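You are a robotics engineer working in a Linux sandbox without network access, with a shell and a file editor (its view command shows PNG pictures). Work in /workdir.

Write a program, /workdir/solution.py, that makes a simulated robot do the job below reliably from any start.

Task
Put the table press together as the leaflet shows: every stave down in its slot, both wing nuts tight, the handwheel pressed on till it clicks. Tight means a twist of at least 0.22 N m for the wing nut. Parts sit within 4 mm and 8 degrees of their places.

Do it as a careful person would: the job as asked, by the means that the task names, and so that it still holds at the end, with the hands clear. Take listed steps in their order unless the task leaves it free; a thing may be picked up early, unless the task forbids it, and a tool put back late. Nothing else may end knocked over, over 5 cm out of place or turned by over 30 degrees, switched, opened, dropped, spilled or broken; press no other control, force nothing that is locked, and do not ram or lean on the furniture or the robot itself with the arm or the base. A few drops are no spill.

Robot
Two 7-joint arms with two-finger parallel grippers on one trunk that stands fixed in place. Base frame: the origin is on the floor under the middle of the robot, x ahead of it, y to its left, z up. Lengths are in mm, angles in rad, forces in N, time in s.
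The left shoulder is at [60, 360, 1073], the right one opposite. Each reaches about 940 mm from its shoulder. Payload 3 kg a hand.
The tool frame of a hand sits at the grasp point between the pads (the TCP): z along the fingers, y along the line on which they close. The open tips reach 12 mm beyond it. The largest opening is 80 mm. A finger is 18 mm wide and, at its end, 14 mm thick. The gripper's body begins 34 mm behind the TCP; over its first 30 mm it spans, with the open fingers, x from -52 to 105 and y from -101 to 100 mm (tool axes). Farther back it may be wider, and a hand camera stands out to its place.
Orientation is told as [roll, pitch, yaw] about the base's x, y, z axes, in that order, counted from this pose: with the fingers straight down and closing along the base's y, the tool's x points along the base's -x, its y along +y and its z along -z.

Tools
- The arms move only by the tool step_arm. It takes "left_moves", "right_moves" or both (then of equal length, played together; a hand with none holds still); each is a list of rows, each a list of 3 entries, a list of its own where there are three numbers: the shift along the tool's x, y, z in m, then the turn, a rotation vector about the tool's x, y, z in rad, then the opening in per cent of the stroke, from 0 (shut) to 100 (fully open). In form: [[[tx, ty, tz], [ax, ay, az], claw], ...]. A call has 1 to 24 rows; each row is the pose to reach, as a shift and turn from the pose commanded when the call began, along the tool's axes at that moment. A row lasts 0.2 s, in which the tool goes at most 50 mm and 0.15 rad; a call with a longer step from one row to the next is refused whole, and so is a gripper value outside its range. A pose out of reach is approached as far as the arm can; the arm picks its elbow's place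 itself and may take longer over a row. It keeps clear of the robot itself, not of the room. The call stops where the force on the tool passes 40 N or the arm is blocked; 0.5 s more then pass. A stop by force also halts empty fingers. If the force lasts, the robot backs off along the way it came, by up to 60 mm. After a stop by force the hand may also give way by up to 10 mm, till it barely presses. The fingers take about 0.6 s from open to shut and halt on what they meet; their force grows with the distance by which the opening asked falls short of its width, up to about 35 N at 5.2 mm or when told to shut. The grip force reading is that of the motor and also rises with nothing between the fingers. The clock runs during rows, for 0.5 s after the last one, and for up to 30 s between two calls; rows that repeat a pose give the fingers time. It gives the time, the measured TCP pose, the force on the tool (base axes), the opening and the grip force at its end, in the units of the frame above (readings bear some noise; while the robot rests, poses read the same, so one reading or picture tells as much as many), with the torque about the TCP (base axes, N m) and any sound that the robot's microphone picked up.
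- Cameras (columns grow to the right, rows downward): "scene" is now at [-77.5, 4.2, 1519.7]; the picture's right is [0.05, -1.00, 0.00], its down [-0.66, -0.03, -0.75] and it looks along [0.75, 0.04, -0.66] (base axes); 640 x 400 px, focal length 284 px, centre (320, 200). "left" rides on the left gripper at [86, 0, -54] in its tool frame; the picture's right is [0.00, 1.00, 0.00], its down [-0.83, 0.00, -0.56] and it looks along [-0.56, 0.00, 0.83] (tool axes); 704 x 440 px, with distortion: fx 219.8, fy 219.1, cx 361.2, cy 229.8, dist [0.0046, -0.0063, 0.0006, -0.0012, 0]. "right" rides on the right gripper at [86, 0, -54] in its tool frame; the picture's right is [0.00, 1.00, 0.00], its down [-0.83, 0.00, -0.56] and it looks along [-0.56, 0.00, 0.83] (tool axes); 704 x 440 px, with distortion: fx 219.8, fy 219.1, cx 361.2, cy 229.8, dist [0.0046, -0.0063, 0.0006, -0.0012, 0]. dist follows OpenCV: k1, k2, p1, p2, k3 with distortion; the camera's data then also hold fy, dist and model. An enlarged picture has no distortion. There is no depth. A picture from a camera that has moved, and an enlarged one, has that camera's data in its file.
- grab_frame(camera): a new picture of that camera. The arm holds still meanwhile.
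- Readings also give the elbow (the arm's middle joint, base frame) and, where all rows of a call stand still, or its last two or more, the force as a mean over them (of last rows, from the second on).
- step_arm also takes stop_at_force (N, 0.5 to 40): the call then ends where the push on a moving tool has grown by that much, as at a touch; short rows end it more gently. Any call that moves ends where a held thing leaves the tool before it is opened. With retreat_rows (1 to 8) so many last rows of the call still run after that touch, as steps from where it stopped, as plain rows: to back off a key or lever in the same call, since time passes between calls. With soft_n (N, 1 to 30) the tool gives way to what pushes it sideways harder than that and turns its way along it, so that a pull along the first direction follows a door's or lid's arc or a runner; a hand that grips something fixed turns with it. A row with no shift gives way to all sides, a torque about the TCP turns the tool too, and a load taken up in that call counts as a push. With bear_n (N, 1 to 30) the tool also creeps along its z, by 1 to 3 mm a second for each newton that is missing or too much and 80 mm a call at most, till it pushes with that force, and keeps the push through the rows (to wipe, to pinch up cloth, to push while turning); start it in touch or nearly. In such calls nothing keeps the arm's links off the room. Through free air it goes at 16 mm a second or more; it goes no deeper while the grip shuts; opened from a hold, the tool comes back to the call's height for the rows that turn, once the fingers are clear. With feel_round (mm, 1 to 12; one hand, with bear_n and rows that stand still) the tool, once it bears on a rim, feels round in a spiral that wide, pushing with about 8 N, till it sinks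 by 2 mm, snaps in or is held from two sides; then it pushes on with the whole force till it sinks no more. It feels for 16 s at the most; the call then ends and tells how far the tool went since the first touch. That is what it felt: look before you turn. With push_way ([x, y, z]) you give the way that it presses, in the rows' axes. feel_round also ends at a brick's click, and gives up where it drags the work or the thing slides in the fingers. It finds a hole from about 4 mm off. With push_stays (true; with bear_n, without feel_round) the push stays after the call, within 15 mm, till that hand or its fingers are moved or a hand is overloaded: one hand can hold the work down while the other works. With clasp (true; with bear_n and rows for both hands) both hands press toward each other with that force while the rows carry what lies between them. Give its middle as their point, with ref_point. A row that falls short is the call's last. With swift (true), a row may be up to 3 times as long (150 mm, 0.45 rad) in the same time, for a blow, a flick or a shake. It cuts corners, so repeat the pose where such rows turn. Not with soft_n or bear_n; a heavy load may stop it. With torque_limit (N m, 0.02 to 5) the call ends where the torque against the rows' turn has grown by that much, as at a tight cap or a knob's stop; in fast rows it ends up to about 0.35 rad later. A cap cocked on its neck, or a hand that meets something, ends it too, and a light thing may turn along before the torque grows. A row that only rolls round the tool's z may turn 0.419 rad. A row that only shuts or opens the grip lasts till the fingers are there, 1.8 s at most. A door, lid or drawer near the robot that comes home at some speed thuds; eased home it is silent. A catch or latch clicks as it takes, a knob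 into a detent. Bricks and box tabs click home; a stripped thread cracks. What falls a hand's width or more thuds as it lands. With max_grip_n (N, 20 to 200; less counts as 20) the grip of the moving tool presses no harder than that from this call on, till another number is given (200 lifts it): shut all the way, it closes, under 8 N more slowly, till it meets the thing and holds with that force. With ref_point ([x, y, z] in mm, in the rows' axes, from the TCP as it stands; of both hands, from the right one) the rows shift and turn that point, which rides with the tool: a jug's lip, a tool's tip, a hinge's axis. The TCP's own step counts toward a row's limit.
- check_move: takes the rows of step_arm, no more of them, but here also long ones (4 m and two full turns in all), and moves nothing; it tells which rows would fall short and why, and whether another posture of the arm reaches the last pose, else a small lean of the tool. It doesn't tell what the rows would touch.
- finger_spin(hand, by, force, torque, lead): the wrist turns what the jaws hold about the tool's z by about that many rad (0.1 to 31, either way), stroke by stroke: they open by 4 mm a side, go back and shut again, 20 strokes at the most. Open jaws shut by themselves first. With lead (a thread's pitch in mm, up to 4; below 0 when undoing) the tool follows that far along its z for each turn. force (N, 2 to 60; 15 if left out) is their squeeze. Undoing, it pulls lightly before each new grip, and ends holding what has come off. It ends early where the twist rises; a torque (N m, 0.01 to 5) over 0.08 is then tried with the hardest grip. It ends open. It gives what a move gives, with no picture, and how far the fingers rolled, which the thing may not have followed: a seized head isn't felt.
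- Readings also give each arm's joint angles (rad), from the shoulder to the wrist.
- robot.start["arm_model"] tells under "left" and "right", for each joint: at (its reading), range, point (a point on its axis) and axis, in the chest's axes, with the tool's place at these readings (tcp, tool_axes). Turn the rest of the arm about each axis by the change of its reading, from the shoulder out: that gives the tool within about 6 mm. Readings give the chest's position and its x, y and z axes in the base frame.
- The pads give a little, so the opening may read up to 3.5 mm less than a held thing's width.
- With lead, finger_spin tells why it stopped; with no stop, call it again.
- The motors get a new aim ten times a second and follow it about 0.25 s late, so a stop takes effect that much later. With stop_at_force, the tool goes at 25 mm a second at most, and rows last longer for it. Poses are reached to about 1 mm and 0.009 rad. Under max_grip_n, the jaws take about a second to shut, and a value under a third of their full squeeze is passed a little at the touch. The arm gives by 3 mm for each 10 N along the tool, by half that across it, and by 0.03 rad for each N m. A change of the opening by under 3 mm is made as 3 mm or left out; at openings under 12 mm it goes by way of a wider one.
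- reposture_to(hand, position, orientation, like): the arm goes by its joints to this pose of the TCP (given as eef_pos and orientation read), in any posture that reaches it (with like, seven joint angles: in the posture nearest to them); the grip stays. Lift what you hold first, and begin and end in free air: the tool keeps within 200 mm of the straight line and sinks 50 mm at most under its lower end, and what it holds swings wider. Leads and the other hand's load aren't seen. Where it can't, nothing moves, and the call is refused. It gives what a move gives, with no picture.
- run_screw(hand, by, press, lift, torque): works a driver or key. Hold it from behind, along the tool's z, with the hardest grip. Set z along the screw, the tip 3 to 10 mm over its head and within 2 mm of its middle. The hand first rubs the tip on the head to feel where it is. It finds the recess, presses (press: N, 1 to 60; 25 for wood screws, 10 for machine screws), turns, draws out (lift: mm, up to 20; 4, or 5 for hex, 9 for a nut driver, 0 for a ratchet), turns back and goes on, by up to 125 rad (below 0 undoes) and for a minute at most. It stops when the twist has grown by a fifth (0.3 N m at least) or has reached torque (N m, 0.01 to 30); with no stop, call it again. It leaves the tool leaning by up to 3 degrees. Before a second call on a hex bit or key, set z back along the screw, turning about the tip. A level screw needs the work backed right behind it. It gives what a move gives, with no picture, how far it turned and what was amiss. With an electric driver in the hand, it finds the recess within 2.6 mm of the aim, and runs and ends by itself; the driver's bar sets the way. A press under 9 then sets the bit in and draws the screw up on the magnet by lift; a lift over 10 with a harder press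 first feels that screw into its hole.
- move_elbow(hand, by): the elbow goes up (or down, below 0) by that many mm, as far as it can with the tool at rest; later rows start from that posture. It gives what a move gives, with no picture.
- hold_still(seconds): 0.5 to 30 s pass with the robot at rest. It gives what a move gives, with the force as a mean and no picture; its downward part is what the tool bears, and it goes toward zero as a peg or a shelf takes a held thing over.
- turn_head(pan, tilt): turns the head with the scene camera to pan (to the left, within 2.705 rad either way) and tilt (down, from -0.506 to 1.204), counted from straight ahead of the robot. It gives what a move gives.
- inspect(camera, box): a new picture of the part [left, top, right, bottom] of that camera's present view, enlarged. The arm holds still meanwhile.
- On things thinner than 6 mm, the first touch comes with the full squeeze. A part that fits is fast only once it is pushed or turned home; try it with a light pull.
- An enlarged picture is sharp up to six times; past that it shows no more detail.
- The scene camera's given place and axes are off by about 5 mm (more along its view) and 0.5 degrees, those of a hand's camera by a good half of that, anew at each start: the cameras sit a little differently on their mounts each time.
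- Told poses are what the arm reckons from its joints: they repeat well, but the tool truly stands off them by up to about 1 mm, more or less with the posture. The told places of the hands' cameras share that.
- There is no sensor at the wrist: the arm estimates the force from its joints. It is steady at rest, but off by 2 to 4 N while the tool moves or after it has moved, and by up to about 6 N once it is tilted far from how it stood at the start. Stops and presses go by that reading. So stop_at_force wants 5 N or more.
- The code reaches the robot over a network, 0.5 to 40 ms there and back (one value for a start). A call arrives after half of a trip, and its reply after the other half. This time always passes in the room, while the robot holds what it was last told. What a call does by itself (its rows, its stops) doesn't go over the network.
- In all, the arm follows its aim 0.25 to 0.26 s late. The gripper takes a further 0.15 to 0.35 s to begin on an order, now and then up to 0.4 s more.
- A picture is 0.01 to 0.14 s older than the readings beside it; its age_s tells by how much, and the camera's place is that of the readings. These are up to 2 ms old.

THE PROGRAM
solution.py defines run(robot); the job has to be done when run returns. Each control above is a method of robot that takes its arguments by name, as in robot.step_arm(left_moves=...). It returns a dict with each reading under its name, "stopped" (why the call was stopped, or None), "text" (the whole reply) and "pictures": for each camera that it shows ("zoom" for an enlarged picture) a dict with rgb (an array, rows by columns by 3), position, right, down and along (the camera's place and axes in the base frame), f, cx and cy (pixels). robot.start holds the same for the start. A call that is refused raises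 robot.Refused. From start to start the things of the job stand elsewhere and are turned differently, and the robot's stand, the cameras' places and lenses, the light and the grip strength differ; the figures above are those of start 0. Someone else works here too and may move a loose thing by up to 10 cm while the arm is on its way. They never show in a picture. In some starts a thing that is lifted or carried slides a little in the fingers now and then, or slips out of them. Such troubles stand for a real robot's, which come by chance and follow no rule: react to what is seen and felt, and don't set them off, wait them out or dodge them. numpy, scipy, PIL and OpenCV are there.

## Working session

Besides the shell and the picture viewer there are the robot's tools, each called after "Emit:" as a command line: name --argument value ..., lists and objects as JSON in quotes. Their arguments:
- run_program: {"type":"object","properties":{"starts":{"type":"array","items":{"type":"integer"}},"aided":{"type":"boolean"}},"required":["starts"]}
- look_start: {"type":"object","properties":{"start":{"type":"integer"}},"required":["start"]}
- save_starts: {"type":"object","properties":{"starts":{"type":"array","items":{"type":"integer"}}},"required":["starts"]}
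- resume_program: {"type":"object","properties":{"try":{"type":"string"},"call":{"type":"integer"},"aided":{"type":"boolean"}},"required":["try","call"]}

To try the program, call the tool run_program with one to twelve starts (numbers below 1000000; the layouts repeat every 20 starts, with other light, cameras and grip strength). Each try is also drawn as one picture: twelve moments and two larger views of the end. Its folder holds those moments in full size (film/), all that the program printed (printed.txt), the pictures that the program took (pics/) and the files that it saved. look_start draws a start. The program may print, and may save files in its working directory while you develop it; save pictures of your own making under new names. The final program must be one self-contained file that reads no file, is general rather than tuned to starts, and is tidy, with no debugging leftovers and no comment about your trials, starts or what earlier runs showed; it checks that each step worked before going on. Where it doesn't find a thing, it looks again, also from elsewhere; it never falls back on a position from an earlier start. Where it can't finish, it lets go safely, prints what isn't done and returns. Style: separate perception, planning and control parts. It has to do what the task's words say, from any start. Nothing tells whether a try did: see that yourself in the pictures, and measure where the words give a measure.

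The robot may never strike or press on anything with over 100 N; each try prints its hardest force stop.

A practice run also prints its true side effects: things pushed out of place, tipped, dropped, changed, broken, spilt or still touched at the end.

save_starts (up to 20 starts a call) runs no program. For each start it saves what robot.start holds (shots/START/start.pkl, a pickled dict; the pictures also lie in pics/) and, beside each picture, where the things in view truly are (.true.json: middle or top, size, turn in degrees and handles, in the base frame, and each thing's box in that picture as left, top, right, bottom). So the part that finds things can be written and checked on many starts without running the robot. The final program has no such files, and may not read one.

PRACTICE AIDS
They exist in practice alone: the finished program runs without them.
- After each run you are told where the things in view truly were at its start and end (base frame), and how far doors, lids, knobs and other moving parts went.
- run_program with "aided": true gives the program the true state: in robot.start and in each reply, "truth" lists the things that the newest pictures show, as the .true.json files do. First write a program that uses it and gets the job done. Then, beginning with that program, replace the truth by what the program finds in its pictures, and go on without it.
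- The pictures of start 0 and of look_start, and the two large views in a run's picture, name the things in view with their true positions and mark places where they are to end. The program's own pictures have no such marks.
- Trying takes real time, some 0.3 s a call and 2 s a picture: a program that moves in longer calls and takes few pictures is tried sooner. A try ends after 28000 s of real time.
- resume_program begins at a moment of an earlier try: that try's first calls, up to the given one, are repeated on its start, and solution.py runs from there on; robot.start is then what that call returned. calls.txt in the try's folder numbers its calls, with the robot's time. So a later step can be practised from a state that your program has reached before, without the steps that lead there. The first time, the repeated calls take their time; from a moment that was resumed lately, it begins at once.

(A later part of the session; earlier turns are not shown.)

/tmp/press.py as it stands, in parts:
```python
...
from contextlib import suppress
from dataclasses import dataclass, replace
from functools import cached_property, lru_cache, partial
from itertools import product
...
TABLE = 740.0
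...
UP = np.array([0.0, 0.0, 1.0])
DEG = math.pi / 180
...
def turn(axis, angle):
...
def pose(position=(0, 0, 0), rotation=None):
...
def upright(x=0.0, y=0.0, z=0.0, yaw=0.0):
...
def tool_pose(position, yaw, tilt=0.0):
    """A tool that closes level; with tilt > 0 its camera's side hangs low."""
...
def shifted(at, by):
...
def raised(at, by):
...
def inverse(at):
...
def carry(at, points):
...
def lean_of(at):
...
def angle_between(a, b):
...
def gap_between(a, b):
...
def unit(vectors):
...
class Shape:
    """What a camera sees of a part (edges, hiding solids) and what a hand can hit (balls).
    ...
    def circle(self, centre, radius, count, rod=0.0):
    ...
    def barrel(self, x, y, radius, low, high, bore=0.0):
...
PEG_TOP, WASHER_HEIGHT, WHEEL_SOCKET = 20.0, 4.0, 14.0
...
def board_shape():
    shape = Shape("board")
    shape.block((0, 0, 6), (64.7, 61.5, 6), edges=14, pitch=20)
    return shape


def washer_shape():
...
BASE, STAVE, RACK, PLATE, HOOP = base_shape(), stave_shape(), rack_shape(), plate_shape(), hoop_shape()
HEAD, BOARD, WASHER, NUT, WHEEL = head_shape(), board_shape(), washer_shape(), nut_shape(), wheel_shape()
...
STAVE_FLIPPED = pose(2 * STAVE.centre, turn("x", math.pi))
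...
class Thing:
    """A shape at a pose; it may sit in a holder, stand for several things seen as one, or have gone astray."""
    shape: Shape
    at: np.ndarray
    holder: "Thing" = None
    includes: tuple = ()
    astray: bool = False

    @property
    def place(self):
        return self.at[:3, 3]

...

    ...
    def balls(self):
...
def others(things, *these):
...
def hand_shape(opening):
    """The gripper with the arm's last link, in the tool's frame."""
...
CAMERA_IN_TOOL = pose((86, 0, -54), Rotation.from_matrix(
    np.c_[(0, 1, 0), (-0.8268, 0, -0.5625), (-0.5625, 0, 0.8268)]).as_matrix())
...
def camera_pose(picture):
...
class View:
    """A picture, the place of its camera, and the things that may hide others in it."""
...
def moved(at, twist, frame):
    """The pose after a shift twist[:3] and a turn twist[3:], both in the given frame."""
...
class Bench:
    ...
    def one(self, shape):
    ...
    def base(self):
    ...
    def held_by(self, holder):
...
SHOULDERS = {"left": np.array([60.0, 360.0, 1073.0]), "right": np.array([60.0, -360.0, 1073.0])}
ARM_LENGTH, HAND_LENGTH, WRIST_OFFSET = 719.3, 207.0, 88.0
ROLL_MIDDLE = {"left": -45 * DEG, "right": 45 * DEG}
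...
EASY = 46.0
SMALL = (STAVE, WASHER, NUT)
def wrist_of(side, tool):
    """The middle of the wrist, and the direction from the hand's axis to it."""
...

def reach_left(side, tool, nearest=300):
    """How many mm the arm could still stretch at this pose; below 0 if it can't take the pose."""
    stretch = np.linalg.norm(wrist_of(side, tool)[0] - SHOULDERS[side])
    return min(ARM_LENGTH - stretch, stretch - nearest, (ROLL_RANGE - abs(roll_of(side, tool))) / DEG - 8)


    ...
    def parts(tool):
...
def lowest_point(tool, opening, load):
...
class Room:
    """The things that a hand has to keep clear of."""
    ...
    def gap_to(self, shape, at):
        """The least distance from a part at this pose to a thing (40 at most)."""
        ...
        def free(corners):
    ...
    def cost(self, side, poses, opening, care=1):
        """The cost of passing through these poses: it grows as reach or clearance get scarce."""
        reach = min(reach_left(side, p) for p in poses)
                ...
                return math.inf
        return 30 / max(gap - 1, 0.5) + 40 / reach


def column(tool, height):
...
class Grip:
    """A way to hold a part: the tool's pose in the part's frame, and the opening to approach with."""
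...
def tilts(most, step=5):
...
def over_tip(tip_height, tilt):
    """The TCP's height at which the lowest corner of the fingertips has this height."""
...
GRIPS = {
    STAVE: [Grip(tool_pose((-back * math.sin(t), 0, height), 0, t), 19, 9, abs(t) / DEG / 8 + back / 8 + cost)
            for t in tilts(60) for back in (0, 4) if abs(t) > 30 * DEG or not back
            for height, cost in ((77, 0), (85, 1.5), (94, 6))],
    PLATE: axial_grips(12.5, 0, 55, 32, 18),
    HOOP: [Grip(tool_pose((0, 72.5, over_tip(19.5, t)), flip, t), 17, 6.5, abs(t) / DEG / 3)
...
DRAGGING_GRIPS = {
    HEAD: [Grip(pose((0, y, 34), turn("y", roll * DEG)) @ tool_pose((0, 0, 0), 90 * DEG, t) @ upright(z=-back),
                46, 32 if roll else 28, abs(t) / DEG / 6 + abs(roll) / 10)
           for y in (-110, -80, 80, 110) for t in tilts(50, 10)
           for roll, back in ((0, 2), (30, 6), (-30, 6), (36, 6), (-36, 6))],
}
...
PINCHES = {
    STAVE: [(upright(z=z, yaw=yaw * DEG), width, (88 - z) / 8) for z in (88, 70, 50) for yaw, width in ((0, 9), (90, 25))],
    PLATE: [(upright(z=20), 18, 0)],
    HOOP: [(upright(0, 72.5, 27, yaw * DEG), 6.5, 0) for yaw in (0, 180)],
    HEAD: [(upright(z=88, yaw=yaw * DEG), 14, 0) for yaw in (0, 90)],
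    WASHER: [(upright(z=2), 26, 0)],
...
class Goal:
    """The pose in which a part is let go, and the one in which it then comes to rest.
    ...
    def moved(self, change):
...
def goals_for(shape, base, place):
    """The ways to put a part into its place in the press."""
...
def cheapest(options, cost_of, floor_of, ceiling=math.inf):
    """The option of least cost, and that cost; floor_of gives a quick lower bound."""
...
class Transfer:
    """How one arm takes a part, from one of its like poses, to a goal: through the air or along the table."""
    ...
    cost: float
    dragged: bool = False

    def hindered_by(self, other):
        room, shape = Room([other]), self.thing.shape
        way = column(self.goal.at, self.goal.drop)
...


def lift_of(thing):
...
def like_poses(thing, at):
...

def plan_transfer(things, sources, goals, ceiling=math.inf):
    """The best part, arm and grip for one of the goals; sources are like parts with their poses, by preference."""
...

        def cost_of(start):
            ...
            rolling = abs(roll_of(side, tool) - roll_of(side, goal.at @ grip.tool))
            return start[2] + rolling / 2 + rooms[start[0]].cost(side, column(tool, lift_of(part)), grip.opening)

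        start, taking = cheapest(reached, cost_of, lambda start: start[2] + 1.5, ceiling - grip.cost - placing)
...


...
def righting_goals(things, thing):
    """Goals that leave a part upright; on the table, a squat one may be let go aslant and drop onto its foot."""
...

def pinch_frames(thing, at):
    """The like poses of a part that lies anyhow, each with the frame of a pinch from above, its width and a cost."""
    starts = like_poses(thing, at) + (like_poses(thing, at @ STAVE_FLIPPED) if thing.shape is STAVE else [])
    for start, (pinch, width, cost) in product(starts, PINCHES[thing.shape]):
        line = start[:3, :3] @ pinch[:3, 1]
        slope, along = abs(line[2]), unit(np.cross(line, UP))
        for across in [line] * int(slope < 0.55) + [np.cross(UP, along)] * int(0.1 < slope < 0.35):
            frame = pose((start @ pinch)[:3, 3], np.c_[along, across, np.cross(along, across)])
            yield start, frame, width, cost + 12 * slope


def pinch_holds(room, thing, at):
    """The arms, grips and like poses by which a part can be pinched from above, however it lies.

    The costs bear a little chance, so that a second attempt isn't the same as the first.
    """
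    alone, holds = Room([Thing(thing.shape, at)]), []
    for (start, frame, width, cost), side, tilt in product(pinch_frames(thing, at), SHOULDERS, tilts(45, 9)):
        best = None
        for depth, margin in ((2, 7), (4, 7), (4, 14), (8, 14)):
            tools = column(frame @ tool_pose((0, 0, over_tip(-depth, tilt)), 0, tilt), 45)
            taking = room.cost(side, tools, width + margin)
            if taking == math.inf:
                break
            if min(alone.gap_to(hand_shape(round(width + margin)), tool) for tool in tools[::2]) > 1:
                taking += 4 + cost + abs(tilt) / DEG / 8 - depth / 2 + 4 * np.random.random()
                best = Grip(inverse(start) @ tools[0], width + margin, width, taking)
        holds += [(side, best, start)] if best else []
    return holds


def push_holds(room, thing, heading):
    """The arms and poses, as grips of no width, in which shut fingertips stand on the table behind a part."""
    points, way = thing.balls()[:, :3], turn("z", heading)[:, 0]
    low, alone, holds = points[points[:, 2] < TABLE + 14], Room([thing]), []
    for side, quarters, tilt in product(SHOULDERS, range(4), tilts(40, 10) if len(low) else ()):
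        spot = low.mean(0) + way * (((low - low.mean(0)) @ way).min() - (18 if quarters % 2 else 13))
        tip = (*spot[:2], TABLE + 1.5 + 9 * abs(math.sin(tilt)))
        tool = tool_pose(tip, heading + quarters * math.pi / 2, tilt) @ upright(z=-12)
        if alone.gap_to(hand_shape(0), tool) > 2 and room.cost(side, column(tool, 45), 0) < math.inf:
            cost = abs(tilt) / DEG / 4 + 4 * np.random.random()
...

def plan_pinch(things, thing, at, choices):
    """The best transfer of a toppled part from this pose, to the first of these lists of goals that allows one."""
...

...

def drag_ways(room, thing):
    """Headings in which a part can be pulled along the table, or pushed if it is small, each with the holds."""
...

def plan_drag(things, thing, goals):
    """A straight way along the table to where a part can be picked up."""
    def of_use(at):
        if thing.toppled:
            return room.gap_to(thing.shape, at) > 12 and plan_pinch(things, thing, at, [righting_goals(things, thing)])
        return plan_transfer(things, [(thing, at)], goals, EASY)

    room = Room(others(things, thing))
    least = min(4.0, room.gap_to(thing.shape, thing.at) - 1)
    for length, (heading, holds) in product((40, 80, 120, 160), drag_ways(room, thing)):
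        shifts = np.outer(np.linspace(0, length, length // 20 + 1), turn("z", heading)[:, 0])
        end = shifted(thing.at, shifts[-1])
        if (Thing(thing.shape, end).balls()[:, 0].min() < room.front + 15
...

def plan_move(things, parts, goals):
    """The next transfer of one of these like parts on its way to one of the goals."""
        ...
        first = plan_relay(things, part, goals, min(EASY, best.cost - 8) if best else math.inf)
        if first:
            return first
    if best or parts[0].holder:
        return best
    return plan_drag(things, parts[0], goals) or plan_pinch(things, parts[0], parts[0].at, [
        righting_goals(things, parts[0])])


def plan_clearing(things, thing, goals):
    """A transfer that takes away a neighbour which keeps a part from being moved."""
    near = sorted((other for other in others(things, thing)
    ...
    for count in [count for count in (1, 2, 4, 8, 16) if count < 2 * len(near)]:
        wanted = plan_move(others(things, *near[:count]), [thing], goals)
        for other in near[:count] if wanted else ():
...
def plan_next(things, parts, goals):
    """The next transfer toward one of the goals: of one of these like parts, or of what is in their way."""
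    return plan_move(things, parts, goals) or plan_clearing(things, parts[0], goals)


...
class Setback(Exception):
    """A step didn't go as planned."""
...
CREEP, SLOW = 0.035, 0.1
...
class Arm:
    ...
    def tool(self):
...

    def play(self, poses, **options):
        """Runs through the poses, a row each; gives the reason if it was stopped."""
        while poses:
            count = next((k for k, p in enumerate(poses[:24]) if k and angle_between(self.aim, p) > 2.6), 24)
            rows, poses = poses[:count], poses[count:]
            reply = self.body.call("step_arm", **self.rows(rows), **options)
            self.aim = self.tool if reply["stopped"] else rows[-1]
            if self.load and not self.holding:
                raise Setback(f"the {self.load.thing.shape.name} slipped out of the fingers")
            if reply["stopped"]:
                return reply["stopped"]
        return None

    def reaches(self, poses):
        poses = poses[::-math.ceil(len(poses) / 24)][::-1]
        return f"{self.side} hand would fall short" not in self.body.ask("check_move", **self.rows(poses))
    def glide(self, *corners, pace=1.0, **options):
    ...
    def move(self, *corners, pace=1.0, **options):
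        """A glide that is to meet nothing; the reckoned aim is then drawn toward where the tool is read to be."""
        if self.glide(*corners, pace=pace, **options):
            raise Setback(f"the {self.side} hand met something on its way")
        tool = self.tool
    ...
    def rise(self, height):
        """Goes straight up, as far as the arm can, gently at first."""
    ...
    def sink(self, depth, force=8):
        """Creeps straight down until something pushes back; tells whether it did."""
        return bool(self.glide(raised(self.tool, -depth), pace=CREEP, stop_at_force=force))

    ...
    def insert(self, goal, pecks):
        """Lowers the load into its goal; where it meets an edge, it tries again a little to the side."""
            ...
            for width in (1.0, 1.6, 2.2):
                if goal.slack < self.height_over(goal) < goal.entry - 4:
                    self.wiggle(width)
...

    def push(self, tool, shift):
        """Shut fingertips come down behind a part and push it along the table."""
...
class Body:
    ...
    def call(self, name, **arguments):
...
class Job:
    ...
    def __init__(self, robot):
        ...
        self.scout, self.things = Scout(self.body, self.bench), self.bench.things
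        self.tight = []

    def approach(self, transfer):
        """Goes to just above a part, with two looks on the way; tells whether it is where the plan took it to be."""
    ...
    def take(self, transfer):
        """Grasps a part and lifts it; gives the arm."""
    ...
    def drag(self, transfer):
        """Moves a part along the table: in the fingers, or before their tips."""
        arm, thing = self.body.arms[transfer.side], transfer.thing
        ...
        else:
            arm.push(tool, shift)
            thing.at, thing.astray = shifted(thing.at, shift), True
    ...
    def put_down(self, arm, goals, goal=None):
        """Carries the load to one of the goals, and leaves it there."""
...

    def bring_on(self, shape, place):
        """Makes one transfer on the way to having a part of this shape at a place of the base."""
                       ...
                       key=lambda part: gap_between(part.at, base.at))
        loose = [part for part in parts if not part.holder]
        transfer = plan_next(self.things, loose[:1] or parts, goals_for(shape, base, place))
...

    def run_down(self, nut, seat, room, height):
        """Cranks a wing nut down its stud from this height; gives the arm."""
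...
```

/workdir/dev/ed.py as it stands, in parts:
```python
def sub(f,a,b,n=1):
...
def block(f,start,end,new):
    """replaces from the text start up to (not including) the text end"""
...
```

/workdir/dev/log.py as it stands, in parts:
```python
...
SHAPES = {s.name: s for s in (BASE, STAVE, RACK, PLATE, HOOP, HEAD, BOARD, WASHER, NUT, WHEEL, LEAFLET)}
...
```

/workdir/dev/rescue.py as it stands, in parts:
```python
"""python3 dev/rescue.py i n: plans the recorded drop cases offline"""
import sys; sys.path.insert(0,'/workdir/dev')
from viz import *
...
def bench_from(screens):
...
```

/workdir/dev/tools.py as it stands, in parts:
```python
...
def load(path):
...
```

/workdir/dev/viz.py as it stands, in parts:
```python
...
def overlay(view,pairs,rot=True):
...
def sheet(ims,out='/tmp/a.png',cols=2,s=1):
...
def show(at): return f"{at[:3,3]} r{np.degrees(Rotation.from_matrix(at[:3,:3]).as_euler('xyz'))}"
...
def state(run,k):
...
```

View /tmp/a.png

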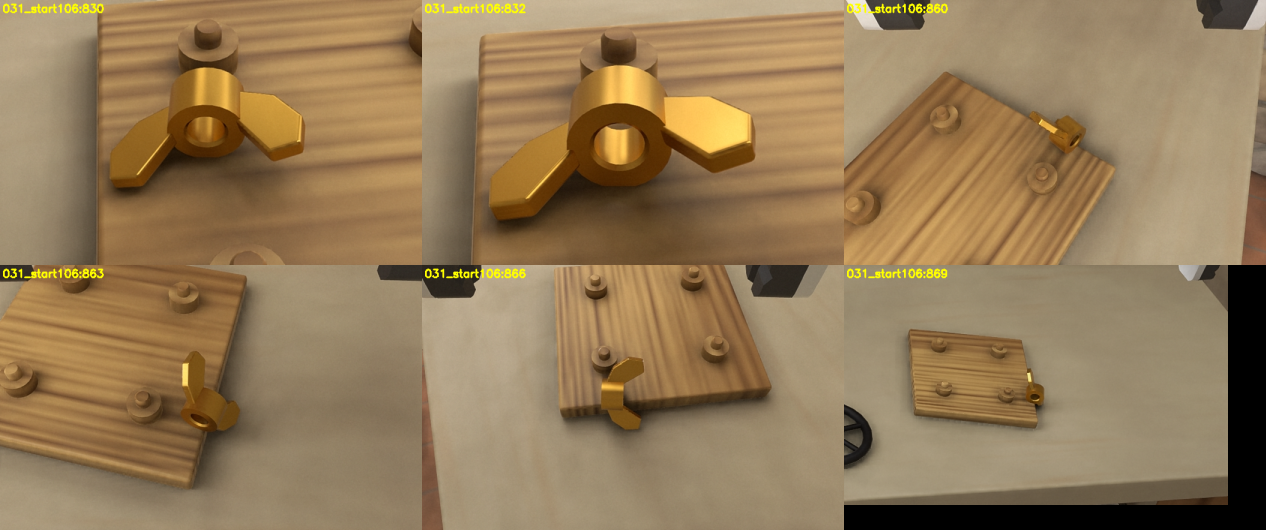

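```bash
cd /workdir; cp -r src /tmp/src_before_035; cat > /tmp/e1.py <<'EOF'
import sys; sys.path.insert(0,'/workdir/dev')
from ed import *
# 1. falling short
block('d','    def play(self, poses, **options):','    def reaches(self, poses):','''    def play(self, poses, **options):
        """Runs through the poses, a row each; tells whether it was stopped or fell short."""
        while poses:
            count = next((k for k, p in enumerate(poses[:24]) if k and angle_between(self.aim, p) > 2.6), 24)
            rows, poses = poses[:count], poses[count:]
            reply = self.body.call("step_arm", **self.rows(rows), **options)
            short = any("out of reach" in key for key in reply)
            self.aim = self.tool if reply["stopped"] or short else rows[-1]
            if self.load and not self.holding:
                raise Setback(f"the {self.load.thing.shape.name} slipped out of the fingers")
            if reply["stopped"] or gap_between(self.aim, rows[-1]) + 100 * angle_between(self.aim, rows[-1]) > 8:
                return True
        return False

''')
sub('d','hand met something on its way','hand was stopped on its way')
sub('d','return bool(self.glide(raised(self.tool, -depth), pace=CREEP, stop_at_force=force))','return self.glide(raised(self.tool, -depth), pace=CREEP, stop_at_force=force)')
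sub('d','< goal.entry - 4:','< goal.entry - 2:')
# 2. wrist bend
sub('c','ARM_LENGTH, HAND_LENGTH, WRIST_OFFSET = 719.3, 207.0, 88.0','UPPER_ARM, FOREARM, HAND_LENGTH, WRIST_OFFSET = 326.6, 392.7, 207.0, 88.0\nFOREARM_KINK, EASY_BEND = 12.1 * DEG, 52 * DEG')
sub('c','min(ARM_LENGTH - stretch,','min(UPPER_ARM + FOREARM - stretch,')
sub('c','def reach_left(','''def bend_of(side, tool):
    """How far the hand is bent up from the forearm, with the elbow high."""
    out = wrist_of(side, tool)[0] - SHOULDERS[side]
    stretch = np.linalg.norm(out)
    corner = math.acos(min((FOREARM ** 2 + stretch ** 2 - UPPER_ARM ** 2) / (2 * FOREARM * stretch), 1))
    dip = math.asin(-out[2] / stretch) + corner + FOREARM_KINK
    return math.asin(tool[:3, 2] @ turn("z", math.atan2(out[1], out[0])) @ turn("y", dip)[:, 2])


def reach_left(''')
sub('c','''        return 30 / max(gap - 1, 0.5) + 40 / reach
''','''        return 30 / max(gap - 1, 0.5) + 40 / reach + 4 * max(bend_of(side, poses[0]) - EASY_BEND, 0) / DEG
''')
sub('c','it grows as reach or clearance get scarce','it grows as reach, clearance or the wrist\'s range get scarce')
# misses
sub('a','from dataclasses import dataclass, replace','from dataclasses import dataclass, field, replace')
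sub('a','from functools import cached_property, lru_cache, partial','from functools import cached_property, lru_cache')
sub('a','''    """A shape at a pose; it may sit in a holder, stand for several things seen as one, or have gone astray."""''',
'''    """A shape at a pose; it may sit in a holder, stand for several things seen as one, or have gone astray.

    Its misses are the arms and tool poses with which a transfer of it has failed.
    """''')
sub('a','''    astray: bool = False

    @property
    def place''','''    astray: bool = False
    misses: list = field(default_factory=list)

    @property
    def place''')
sub('c','def plan_transfer(','''def distrust(thing, side, tool):
    """The extra cost of taking a part in a way that has failed before."""
    return 15 * sum(other == side and angle_between(tool, missed) < 0.14 for other, missed in thing.misses)


def plan_transfer(''')
sub('c','''            return start[2] + rolling / 2 + rooms[start[0]].cost(side, column(tool, lift_of(part)), grip.opening)
''','''            return (start[2] + rolling / 2 + distrust(start[0], side, tool)
                    + rooms[start[0]].cost(side, column(tool, lift_of(part)), grip.opening))
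''')
# 3. clearing
sub('c','''    dragged: bool = False

''','''    dragged: bool = False
    frees: Thing = None

''')
sub('c','''                if first:
                    return first
    return None


def plan_next''','''                if first:
                    return replace(first, frees=thing)
    return None


def plan_next''')
sub('e','''        self.tight = []
''','''        self.tight, self.freed = [], None
''')
block('e','        loose = [part for part in parts if not part.holder]','    def run_down(','''        urgent = [part for part in parts if part is self.freed] or [part for part in parts if not part.holder]
        transfer = plan_next(self.things, urgent[:1] or parts, goals_for(shape, base, place))
        if not transfer:
            raise Setback(f"no arm can bring the {shape.name} to its place")
        self.freed = transfer.frees or self.freed
        try:
            self.carry_out(transfer)
        except Setback:
            transfer.thing.misses.append((transfer.side, transfer.start @ transfer.grip.tool))
            raise

''')
sub('e','''    def bring_on(self''','''    def carry_out(self, transfer):
        if not self.approach(transfer):
            return
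        if transfer.dragged:
            self.drag(transfer)
        else:
            self.put_down(self.take(transfer), transfer.goals, transfer.goal)

    def bring_on(self''')
# pegs
sub('a','''    shape.block((0, 0, 6), (64.7, 61.5, 6), edges=14, pitch=20)
''','''    shape.block((0, 0, 6), (64.7, 61.5, 6), edges=14, pitch=20)
    for x, y in product((-35, 35), (-32, 32)):
        shape.barrel(x, y, 7.5, 12, PEG_TOP)
''')
EOF
python3 /tmp/e1.py && python3 dev/build.py - && cat dev/rescue.py && cat > /tmp/n1.py <<'EOF'
import sys; sys.path.insert(0,'/workdir/dev')
from viz import *
d,T=state('031_start106',18)
board=[t for t in T if t.shape is BOARD][0]
ims=[]
for c in (860,863,866,832):
    p=picat('031_start106',c); v=View(p,d['arms']['right'][0],[])
    sh=Shape('x')
    for x,y in product((-35,35),(-32,32)):
        sh.circle((x,y,20),7.5,16); sh.circle((x,y,12),7.5,16); sh.circle((x,y,25),3,8)
    ims.append(overlay(v,[(Thing(sh,board.at),board.at),(board,board.at)]))
sheet(ims,cols=2,s=0.9)
EOF
python3 /tmp/n1.py
```

```text
"""python3 dev/rescue.py i n: plans the recorded drop cases offline"""
import sys; sys.path.insert(0,'/workdir/dev')
from viz import *
import press
def bench_from(screens):
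    b=Bench(); b.things+=[Thing(SHAPES[n],a) for n,a in screens]
    for t in b.things:
        if t.shape in GRIPS: b.lodge(t,t.at)
        if t.shape in (WASHER,NUT) and not t.holder and abs(t.place[2]-TABLE-PEG_TOP)<3: t.holder=b.one(BOARD)
    return b
def rescue(b,thing,most=14):
    out=[]
    for k in range(most):
        steps=[s for s in STEPS if s[1] is thing.shape and not b.seated(*s[1:])]
        goals=goals_for(thing.shape,b.base,steps[0][2]); t0=time.time()
        t=plan_next(b.things,[thing],goals)
        if not t: return out+[f'NONE({time.time()-t0:.0f}s)']
        who='SELF' if t.thing is thing else (t.thing.holder.shape.name if t.thing.holder else 'loose ')+t.thing.shape.name[:2]
        how=('push' if not t.grip.width else 'drag')+str((t.goal.at-t.start)[:2,3].round()) if t.dragged else '>'+(t.goal.holder.shape.name if t.goal.holder else 'table')
        out.append(f'{who}{how}:{t.cost:.0f}({time.time()-t0:.0f}s)')
        b.lodge(t.thing,t.goal.rest)
        if thing.holder or (t.thing is thing and not thing.toppled and not t.dragged): return out
    return out+['LONG']
if __name__=='__main__':
    C=pickle.load(open('/workdir/dev/plancases.pkl','rb'))
    for f,name,at,screens in (C[int(sys.argv[1])::int(sys.argv[2])] if sys.argv[1].isdigit() else [c for c in C if any(a in c[0] for a in sys.argv[1:])]):
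        b=bench_from(screens); thing=Thing(SHAPES[name],at); b.things.append(thing); b.lodge(thing,at)
        print(f,name,(thing.centre-b.base.place).round(),f'lean{lean_of(thing.at)/DEG:.0f} in{len(b.held_by(b.base))}',*rescue(b,thing),flush=True)
```

View /tmp/a.png

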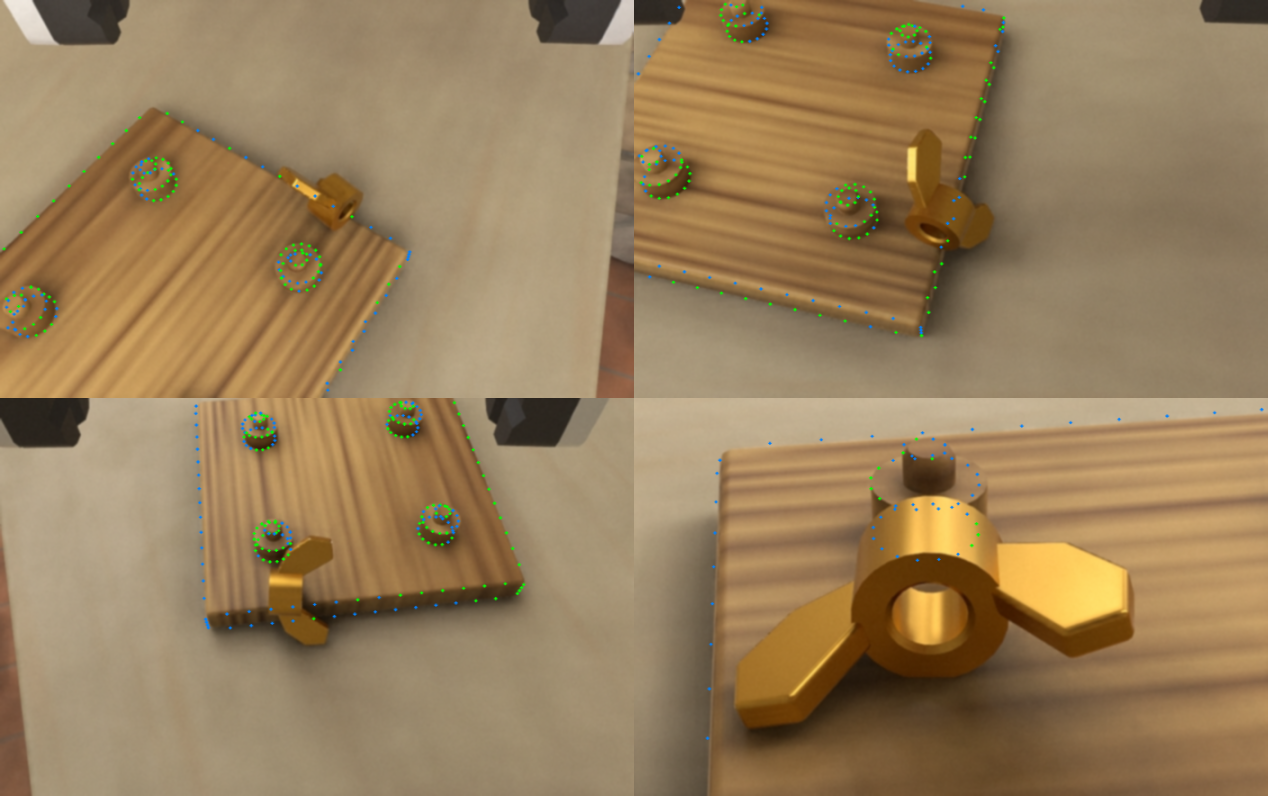

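```bash
cd /workdir; cat > /tmp/n2.py <<'EOF'
import sys; sys.path.insert(0,'/workdir/dev')
from viz import *
d,T=state('031_start106',18)
p=picat('031_start106',832); tool=raised(camera_pose(p)@inverse(CAMERA_IN_TOOL),-40)
at=pose((682.3,-486.7,760),Rotation.from_euler('xyz',[89.8,-16.7,69.9],degrees=True).as_matrix())@pose((1,0.1,-0.6))
print(show(tool))
for x in (-1,1):
    pts=carry(at,np.array([[x*23.1,0,14.6],[x*21.3,0,22.6]])); print(pts, carry(inverse(tool),pts))
print(carry(tool,np.array([[x,y,12] for x in (-9,9) for y in (-23,23)])))
EOF
python3 /tmp/n2.py; grep -h "shut w= 4[3-7]" runs/*/printed.txt | wc -l; grep -l "w46" runs/*/printed.txt | while read f; do echo $f; grep -A12 "w46" $f | grep -E "w46|shut|SETB" | cut -c1-150; done | head -60
```

```text
[ 697.55 -491.6   771.79] r[179.8   17.81 -21.13]
[[ 688.16 -511.43  753.79]
 [ 696.26 -512.57  754.34]] [[ 3.97 21.82 17.71]
 [11.39 19.97 14.75]]
[[ 703.37 -469.87  767.07]
 [ 710.28 -474.25  766.58]] [[ -0.85 -22.38   5.16]
 [  6.94 -20.79   3.17]]
[[ 694.39 -465.77  763.04]
 [ 677.85 -508.69  763.2 ]
 [ 710.38 -471.94  757.54]
 [ 693.84 -514.87  757.69]]
1
runs/031_start106/printed.txt
[825] plan right wing nut at [ 682.3 -486.7] h15 tilt 72 lean 0 cost 38 RELAY w46 [ 611.7 -171.1  743. ]r[24.   0.  89.8] 3s
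[834]   shut w= 2.9 F [-1.1 -0.3  0.1]
[835] SETBACK the fingers missed the wing nut
```

```bash
cd /workdir; cat > /tmp/e2.py <<'EOF'
import sys; sys.path.insert(0,'/workdir/dev')
from ed import *
sub('a','''        shape.barrel(x, y, 7.5, 12, PEG_TOP)
''','''        shape.barrel(x, y, 7.5, 12, PEG_TOP)
        shape.barrel(x, y, 3, PEG_TOP, PEG_TOP + 5)
''')
block('c','def pinch_frames(','def plan_pinch(','''def pinch_frames(thing, at):
    """The like poses of a part that lies anyhow, each with the frame of a pinch from above, its width and a cost."""
    starts = like_poses(thing, at) + (like_poses(thing, at @ STAVE_FLIPPED) if thing.shape is STAVE else [])
    for start, (pinch, width, cost) in product(starts, PINCHES[thing.shape]):
        line = start[:3, :3] @ pinch[:3, 1]
        slope, along = abs(line[2]), unit(np.cross(line, UP))
        for across in [line] * int(slope < 0.55) + [np.cross(UP, along)] * int(0.1 < slope < 0.35):
            frame = pose((start @ pinch)[:3, 3], np.c_[along, across, np.cross(along, across)])
            lower_tip = abs(line @ frame[:3, 2]) * width / 2 if thing.shape is NUT else 0
            yield start, frame @ upright(z=-lower_tip), width, cost + 12 * slope


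def pinch_holds(room, thing, at):
    """The arms, grips and like poses by which a part can be pinched from above, however it lies.

    The costs bear a little chance, so that a second attempt isn't the same as the first.
    """
    alone, holds = Room([Thing(thing.shape, at)]), []
    for (start, frame, width, cost), side, tilt in product(pinch_frames(thing, at), SHOULDERS, tilts(45, 9)):
        best = None
        for depth, margin in ((2, 7), (4, 7), (4, 14), (8, 14)):
            tools = column(frame @ tool_pose((0, 0, over_tip(-depth, tilt)), 0, tilt), 45)
            taking = room.cost(side, tools, width + margin, 0 if thing.shape is NUT and depth == 2 else 1)
            if taking == math.inf or lowest_point(tools[0], width + margin, None) < TABLE - 1:
                break
            if min(alone.gap_to(hand_shape(round(width + margin)), tool) for tool in tools[::2]) > 1:
                taking += 4 + cost + abs(tilt) / DEG / 8 - depth / 2 + 4 * np.random.random()
                best = Grip(inverse(start) @ tools[0], width + margin, width, taking + distrust(thing, side, tools[0]))
        holds += [(side, best, start)] if best else []
    return holds


def push_holds(room, thing, heading):
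    """The arms and poses, as grips of no width, in which shut fingertips stand behind a part, as low as they can."""
    points, way, alone = thing.balls()[:, :3], turn("z", heading)[:, 0], Room([thing])
    for floor in np.arange(max(points[:, 2].min() - 1, TABLE), points[:, 2].max() - 3, 5):
        low, holds = points[np.abs(points[:, 2] - floor - 6) < 8], []
        for side, quarters, tilt in product(SHOULDERS, range(4), tilts(40, 10) if len(low) else ()):
            spot = low.mean(0) + way * (((low - low.mean(0)) @ way).min() - (18 if quarters % 2 else 13))
            tip = (*spot[:2], floor + 1.5 + 9 * abs(math.sin(tilt)))
            tool = tool_pose(tip, heading + quarters * math.pi / 2, tilt) @ upright(z=-12)
            if alone.gap_to(hand_shape(0), tool) > 2 and room.cost(side, column(tool, 45), 0) < math.inf:
                cost = abs(tilt) / DEG / 4 + 4 * np.random.random()
                holds.append((side, Grip(inverse(thing.at) @ tool, 0, 0, cost), thing.at))
        if holds or floor > TABLE + 30:
            return holds
    return []


''')
block('c','def plan_drag(','        shifts = np.outer(','''def plan_drag(things, thing, goals):
    """A straight way along the table to where a part can be picked up; with no goals, to where it lies free."""
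    def of_use(at):
        if not goals or thing.toppled:
            return room.gap_to(thing.shape, at) > 12 and (
                not goals or plan_pinch(things, thing, at, [righting_goals(things, thing)]))
        return plan_transfer(things, [(thing, at)], goals, EASY)

    room = Room(others(things, thing))
    least = min(4.0 if thing.balls()[:, 2].min() < TABLE + 5 else -1.0, room.gap_to(thing.shape, thing.at) - 1)
    for length, (heading, holds) in product((40, 80, 120, 160), drag_ways(room, thing)):
''')
sub('c','''    return plan_move(things, parts, goals) or plan_clearing(things, parts[0], goals)
''','''    first = plan_move(things, parts, goals) or plan_clearing(things, parts[0], goals)
    return first if first or parts[0].holder else plan_drag(things, parts[0], [])
''')
EOF
python3 /tmp/e2.py && python3 dev/build.py - && cat > /tmp/n3.py <<'EOF'
import sys; sys.path.insert(0,'/workdir/dev')
from rescue import *
d,T=state('031_start106',18)
C=pickle.load(open('/workdir/dev/plancases.pkl','rb'))
nut=[t for t in T if t.shape is NUT and t.holder.shape is BOARD][0]
screens=[(t.shape.name,t.at) for t in T if t is not nut]
R=lambda *a: Rotation.from_euler('xyz',a,degrees=True).as_matrix()
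if not any(c[0]=='106a' for c in C):
    C+=[('106a','wing nut',pose((682.3,-486.7,760),R(89.8,-16.7,69.9))@pose((1,0.1,-0.6)),screens),('106b','wing nut',pose((653,-504.8,760),R(89.9,-58.8,67.5)),screens)]
    pickle.dump(C,open('/workdir/dev/plancases.pkl','wb'))
print([c[0] for c in C])
EOF
python3 /tmp/n3.py; (timeout 550 python3 dev/rescue.py 0 2 > /tmp/r0.txt & timeout 550 python3 dev/rescue.py 1 2 > /tmp/r1.txt; wait); cat /tmp/r0.txt /tmp/r1.txt
```

```text
['030_start2/fallen2346', '030_start16/fallen298', '030_start2/fallen448', '030_start3/fallen140', '030_start3/fallen622', '030_start17/fallen523', '030_start6/fallen322', '030_start17/fallen97', '030_start16/fallen1256', '030_start6/fallen754', '030_start16/fallen1148', '030_start16/fallen235', '030_start2/fallen3034', '030_start2/fallen3418', '030_start8/fallen212', '030_start8/fallen459', '030_start8/fallen612', '029_start19/fallen179', '106a', '106b']
030_start2/fallen2346 stave [25.  2. 59.] lean89 in4 basest>rack:18(7s) NONE(51s)
030_start2/fallen448 stave [-46. 148.   5.] lean90 in3 SELF>table:41(2s) SELF>rack:51(1s)
030_start3/fallen622 stave [-158.   16.   13.] lean89 in2 SELFdrag[  0. -40.]:11(8s) SELF>rack:26(4s)
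030_start6/fallen322 stave [-86.  51.  21.] lean66 in8 basest>rack:34(12s) SELFdrag[-104.  -60.]:49(7s) SELF>rack:11(3s)
030_start16/fallen1256 stave [-102.  167.   76.] lean0 in8 SELF>base:14(1s)
030_start16/fallen1148 stave [-143.  105.   21.] lean73 in7 SELF>rack:22(1s)
030_start2/fallen3034 stave [-57.  26.  94.] lean10 in6 SELF>base:28(3s)
030_start8/fallen212 stave [-172.   66.    6.] lean90 in4 SELF>rack:23(0s)
030_start8/fallen612 stave [-148.   92.   14.] lean90 in11 SELF>base:33(2s)
106a wing nut [-100. -387.   21.] lean90 in18 SELF>table:44(1s)
030_start16/fallen298 stave [ 14. -34.  60.] lean89 in5 NONE(8s)
030_start3/fallen140 stave [-79. 105.   5.] lean90 in2 NONE(15s)
030_start17/fallen523 stave [-148.  137.    4.] lean90 in1 SELF>table:46(6s) SELF>table:49(2s)
030_start17/fallen97 stave [-181.  250.   73.] lean17 in1 SELF>base:17(1s)
030_start6/fallen754 wing nut [-183. -114.    9.] lean90 in16 SELF>table:46(3s)
030_start16/fallen235 stave [-120.  -45.    5.] lean90 in5 SELFpush[-74. -30.]:19(5s) SELF>rack:22(2s)
030_start2/fallen3418 stave [-75. -17.  59.] lean75 in7 basest>rack:8(22s) basest>rack:12(29s) SELF>rack:39(1s)
030_start8/fallen459 stave [-19. 173.   6.] lean89 in10 SELF>table:56(2s) SELF>rack:29(1s)
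029_start19/fallen179 stave [-74. 106.  51.] lean0 in3 SELF>base:38(3s)
106b wing nut [-129. -406.   21.] lean90 in18 SELFpush[ -46. -111.]:10(5s) SELF>table:50(1s)
```

```bash
cd /workdir; cat dev/top.py; python3 dev/top.py fallen2346 fallen298 fallen140
```

```text
import sys; sys.path.insert(0,'/workdir/dev')
from rescue import *
def top(b,thing,S=1.0):
    im=np.full((int(420*S),int(760*S),3),255,'u1'); B=b.base.place
    px=lambda p:(int((380-(p[1]-B[1]))*S),int((150-(p[0]-B[0]))*S))
    for t in b.things:
        for p in t.balls():
            z=np.clip((p[2]-TABLE)/150,0,1); cv2.circle(im,px(p),max(1,int(p[3]*S)),(255,0,0) if t is thing else (0,int(200*(1-z)),int(200*z)),-1)
    cv2.line(im,px(B+(-240,-380,0)),px(B+(-240,380,0)),(0,0,0))
    return im
if __name__=='__main__':
    C=pickle.load(open('/workdir/dev/plancases.pkl','rb')); ims=[]
    for key in sys.argv[1:]:
        f,name,at,screens=[c for c in C if key in c[0]][0]
        b=bench_from(screens); thing=Thing(SHAPES[name],at); b.things.append(thing); ims.append(top(b,thing))
    sheet(ims)
```

View /tmp/a.png

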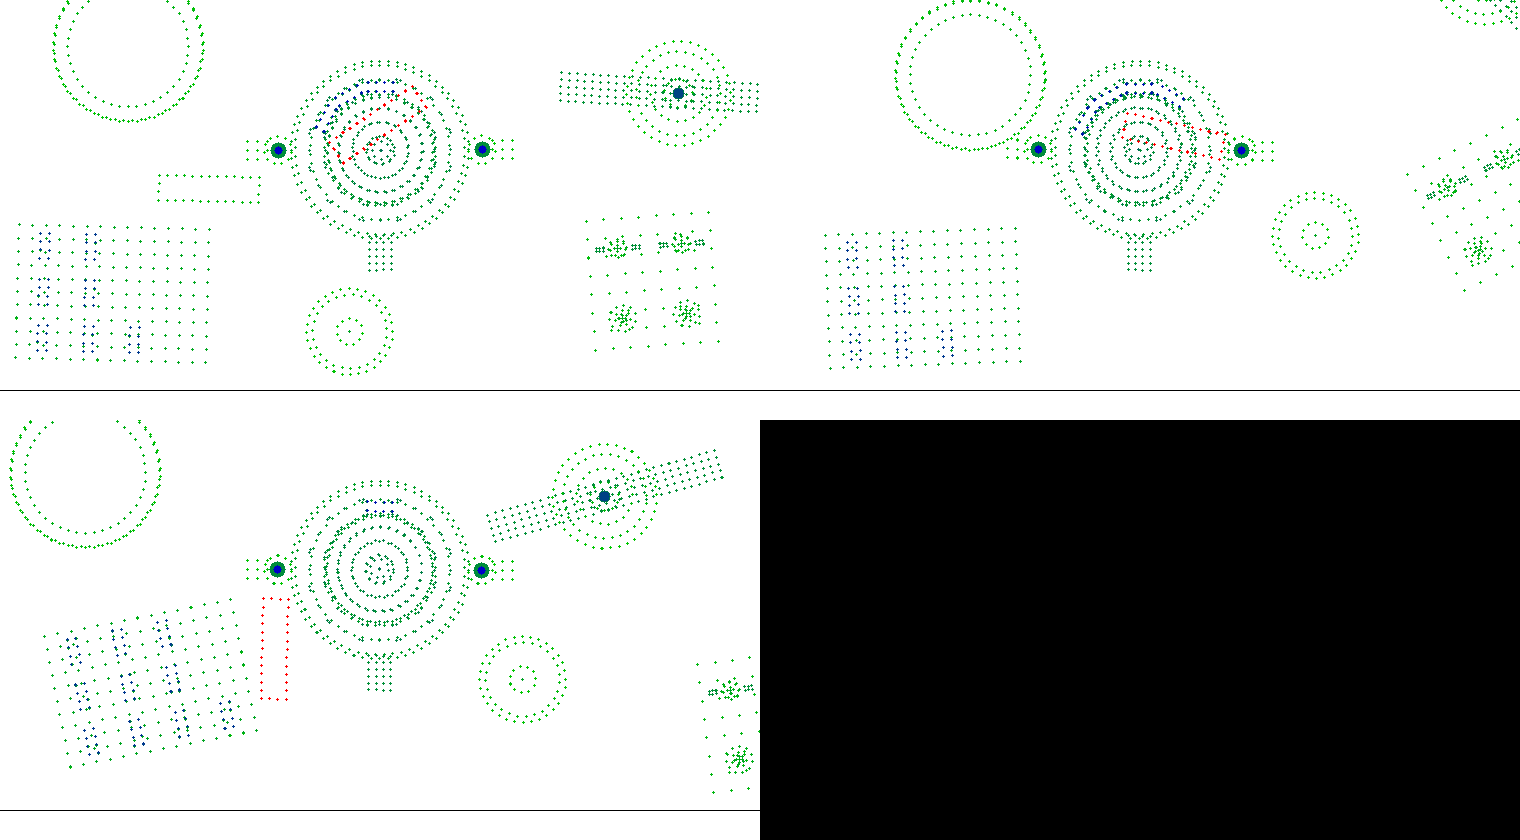

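```bash
cd /workdir; grep -n -i -A14 "def wip" /tmp/src_before_031/*.py | cut -d- -f3- | cut -c1-170 | head -50; grep -h "DRAG w0" runs/*/printed.txt | head; grep -n -A16 "DRAG w0" runs/*/printed.txt | cut -c1-200 | head -50
```

```text
/tmp/src_before_031/d_control.py:194:    def wipe(self, tool, shift):
        """Shut fingertips come down on a part and draw it along."""
        self.move(raised(tool, 12), pace=SLOW, stop_at_force=12)
        if self.sink(20, 6):
            self.glide(shifted(self.aim, shift), pace=SLOW, bear_n=8, push_way=self.downward)
            self.aim = self.tool
        self.rise(45)

    def press_till_click(self):
        clicks = self.body.clicks
        for force in (20, 28, 36):
            self.sink(30, force)
            if self.body.clicks > clicks:
                return True
        return False
```

```bash
cd /workdir; cat > /tmp/e3.py <<'EOF'
import sys; sys.path.insert(0,'/workdir/dev')
from ed import *
block('c','def push_holds(','def plan_pinch(','')
block('c','def drag_ways(','def plan_move(','''def plan_drag(things, thing, goals):
    """A straight way along the table, in the fingers, to where a part can be picked up."""
    def of_use(at):
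        if thing.toppled:
            return room.gap_to(thing.shape, at) > 12 and plan_pinch(things, thing, at, [righting_goals(things, thing)])
        return plan_transfer(things, [(thing, at)], goals, EASY)

    room, grips = Room(others(things, thing)), GRIPS[thing.shape] + DRAGGING_GRIPS.get(thing.shape, [])
    holds = pinch_holds(room, thing, thing.at) if thing.toppled else [
        (side, grip, start) for side, grip, start in product(SHOULDERS, grips, like_poses(thing, thing.at))
        if room.cost(side, column(start @ grip.tool, 45), grip.opening) < math.inf]
    least = min(4.0 if thing.balls()[:, 2].min() < TABLE + 5 else -1.0, room.gap_to(thing.shape, thing.at) - 1)
    for length, heading in product((40, 80, 120, 160) if holds else (), (180, 210, 150, 240, 120, 270, 90, 280, 80)):
        shifts = steps_toward(heading, length)
        end = shifted(thing.at, shifts[-1])
        if (Thing(thing.shape, end).balls()[:, 0].min() > room.front + 15
                and min(room.gap_to(thing.shape, shifted(thing.at, s)) for s in shifts) > least):
            best = best_drag(room, thing, holds, shifts)
            if best and of_use(end):
                return best
    return None


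def plan_wipe(things, thing, _goals):
    """The last resort for a small part: shut fingertips press on it and draw it toward the robot.

    Only the way of the spot under the fingertips has to be free, as the rest of the part trails behind.
    """
    room, points, wipes = Room(others(things, thing)), thing.balls()[:, :3], []
    for along in (-35, 0, 35) if thing.shape is STAVE else (0,):
        spot = thing.centre + along * thing.at[:3, 2]
        top = np.r_[spot[:2], points[np.linalg.norm((points - spot)[:, :2], axis=1) < 18, 2].max()]
        tools = [tool_pose(top, yaw * DEG, tilt) @ upright(9 * np.sign(tilt), 0, -12)
                 for yaw in range(0, 360, 30) for tilt in tilts(50, 10)]
        holds = [(side, Grip(inverse(thing.at) @ tool, 0, 0, lean_of(tool @ STAVE_FLIPPED) / DEG / 5
                             + distrust(thing, side, tool)), thing.at)
                 for side, tool in product(SHOULDERS, tools) if room.cost(side, column(tool, 45), 0) < math.inf]
        for length, heading in product((50, 100) if holds else (), (180, 210, 150, 240, 120, 270, 90)):
            shifts = steps_toward(heading, length)
            gaps = [room.gap_to(WASHER, pose(spot + s)) for s in shifts]
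            if (spot + shifts[-1])[0] > room.front + 50 and min(gaps) > min(gaps[0] - 1, 1):
                wipe = best_drag(room, thing, holds, shifts)
                gain = gaps[-1] - gaps[0] - 0.2 * shifts[-1, 0] + 0.2 * (spot - thing.centre) @ unit(shifts[-1])
                wipes += [replace(wipe, cost=wipe.cost - gain + 8 * np.random.random())] if wipe else []
    return min(wipes, key=lambda wipe: wipe.cost, default=None)


''')
sub('c','def plan_drag(','''def steps_toward(heading, length):
    return np.outer(np.linspace(0, length, length // 20 + 1), turn("z", heading * DEG)[:, 0])


def best_drag(room, thing, holds, shifts):
    """The transfer along these shifts by the best of the holds, if one of them is free to follow."""
    def cost_of(hold):
        side, grip, start = hold
        poses = [shifted(start @ grip.tool, shift) for shift in shifts]
        return grip.cost + room.cost(side, poses + column(poses[-1], 45), grip.opening)

    hold, cost = cheapest(holds, cost_of, lambda hold: hold[1].cost + 1.5)
    if not hold:
        return None
    side, grip, start = hold
    goal = Goal(shifted(start, shifts[-1]), shifted(thing.at, shifts[-1]))
    return Transfer(side, thing, start, grip, goal, [], cost, dragged=True)


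def plan_drag(''')
sub('c','def plan_clearing(things, thing, goals):\n    """A transfer that takes away a neighbour which keeps a part from being moved."""',
 'def plan_clearing(things, thing, goals, plan):\n    """A transfer that takes away a neighbour which keeps this plan from finding a way for a part."""')
sub('c','wanted = plan_move(others(things, *near[:count]), [thing], goals)','wanted = plan(others(things, *near[:count]))')
sub('c','def plan_wipe(things, thing, _goals):','def plan_wipe(things, thing):')
block('c','    first = plan_move(things, parts, goals) or plan_clearing','LEANS =','''    part = parts[0]
    first = (plan_move(things, parts, goals)
             or plan_clearing(things, part, goals, lambda fewer: plan_move(fewer, [part], goals)))
    if first or part.holder or part.shape not in SMALL:
        return first
    return plan_wipe(things, part) or plan_clearing(things, part, goals, lambda fewer: plan_wipe(fewer, part))


''')
block('d','    def push(self','    def press_till_click','''    def wipe(self, tool, shift):
        """Shut fingertips come down on a part and draw it along."""
        self.move(raised(tool, 12), pace=SLOW, stop_at_force=12)
        if self.sink(22, 6):
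            self.glide(shifted(self.aim, shift), pace=SLOW, bear_n=8, push_way=self.downward)
            self.aim = self.tool
        self.rise(45)

''')
sub('e','arm.push(tool, shift)','arm.wipe(tool, shift)')
sub('e','in the fingers, or before their tips','in the fingers, or under their tips')
EOF
python3 /tmp/e3.py && python3 dev/build.py - && cat > /tmp/n4.py <<'EOF'
import sys; sys.path.insert(0,'/workdir/dev')
from viz import *
for t in (0.5,-0.5):
    T=tool_pose((0,0,0),0,t)@upright(9*np.sign(t),0,-12); print(carry(T,np.array([[9,0,12],[-9,0,12.]])), lean_of(T@STAVE_FLIPPED))
EOF
python3 /tmp/n4.py; sed -i "s/('push' if/('wipe' if/" dev/rescue.py; (timeout 550 python3 dev/rescue.py fallen2346 106b > /tmp/r0.txt & timeout 550 python3 dev/rescue.py fallen298 fallen140 fallen235 > /tmp/r1.txt; wait); cat /tmp/r0.txt /tmp/r1.txt
```

```text
[[-15.8    0.    -8.63]
 [  0.     0.     0.  ]] 0.5000000000000001
[[ 0.    0.    0.  ]
 [15.8   0.   -8.63]] 0.5000000000000001
030_start2/fallen2346 stave [25.  2. 59.] lean89 in4 basest>rack:18(8s) NONE(74s)
106b wing nut [-129. -406.   21.] lean90 in18 SELFwipe[-50. -87.]:-32(2s) SELFwipe[   0. -100.]:2(2s) SELF>table:44(1s)
030_start16/fallen298 stave [ 14. -34.  60.] lean89 in5 SELFwipe[-87. -50.]:-24(7s) SELF>rack:12(1s)
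030_start3/fallen140 stave [-79. 105.   5.] lean90 in2 SELFwipe[-43. -25.]:-3(12s) SELF>table:46(1s)
030_start16/fallen235 stave [-120.  -45.    5.] lean90 in5 SELFwipe[-43.  25.]:-26(13s) SELF>rack:22(1s)
```

```bash
cd /workdir; sed -i 's/upright(9 \* np.sign(tilt), 0, -12)/upright(-9 * np.sign(tilt), 0, -12)/' src/c_planning.py; python3 dev/build.py -; cat > /tmp/n5.py <<'EOF'
import sys; sys.path.insert(0,'/workdir/dev')
from rescue import *
C=pickle.load(open('/workdir/dev/plancases.pkl','rb'))
f,name,at,screens=[c for c in C if 'fallen2346' in c[0]][0]
b=bench_from(screens); thing=Thing(SHAPES[name],at); b.things.append(thing)
print(b.base.place,[ (t.shape.name,(t.place-b.base.place).round()) for t in b.things if t.shape is STAVE and t.holder is not b.one(RACK)])
seated=[t for t in b.held_by(b.base) if t.shape is STAVE]
for gone in ([],seated):
    t0=time.time(); w=plan_wipe(others(b.things,*gone),thing); print(w and (w.side,show(w.start@w.grip.tool),(w.goal.at-w.start)[:3,3],w.cost),time.time()-t0)
    if w: print([w.hindered_by(s) for s in seated])
EOF
python3 /tmp/n5.py &  timeout 550 python3 dev/rescue.py 106b fallen298 fallen140 fallen235; wait
```

```text
[790.33  50.53 739.2 ] [('stave', array([31., 54., 34.])), ('stave', array([54., 32., 34.])), ('stave', array([63., -0., 34.])), ('stave', array([-40., 121.,   5.])), ('stave', array([ 53., -39.,  58.]))]
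('left', '[792.76  81.83 818.66] r[180. -50.  -0.]', array([-86.6,  50. ,   0. ]), np.float64(1.3717107016728596)) 0.6480066776275635
[False, False, False]
('left', '[798.35  85.6  818.41] r[-180.   20. -120.]', array([-86.6,  50. ,   0. ]), np.float64(-19.608256958573786)) 1.0192155838012695
[np.True_, False, np.True_]
030_start16/fallen298 stave [ 14. -34.  60.] lean89 in5 SELFwipe[-100.    0.]:-8(7s) SELF>rack:26(1s)
030_start3/fallen140 stave [-79. 105.   5.] lean90 in2 SELFwipe[-50. -87.]:-27(10s) SELFdrag[-35.  20.]:28(5s) SELF>table:46(2s)
030_start16/fallen235 stave [-120.  -45.    5.] lean90 in5 SELFwipe[-43.  25.]:-18(9s) SELF>rack:20(1s)
106b wing nut [-129. -406.   21.] lean90 in18 SELFwipe[-50. -87.]:-33(2s) SELFwipe[   0. -100.]:4(2s) SELF>table:42(1s)
```

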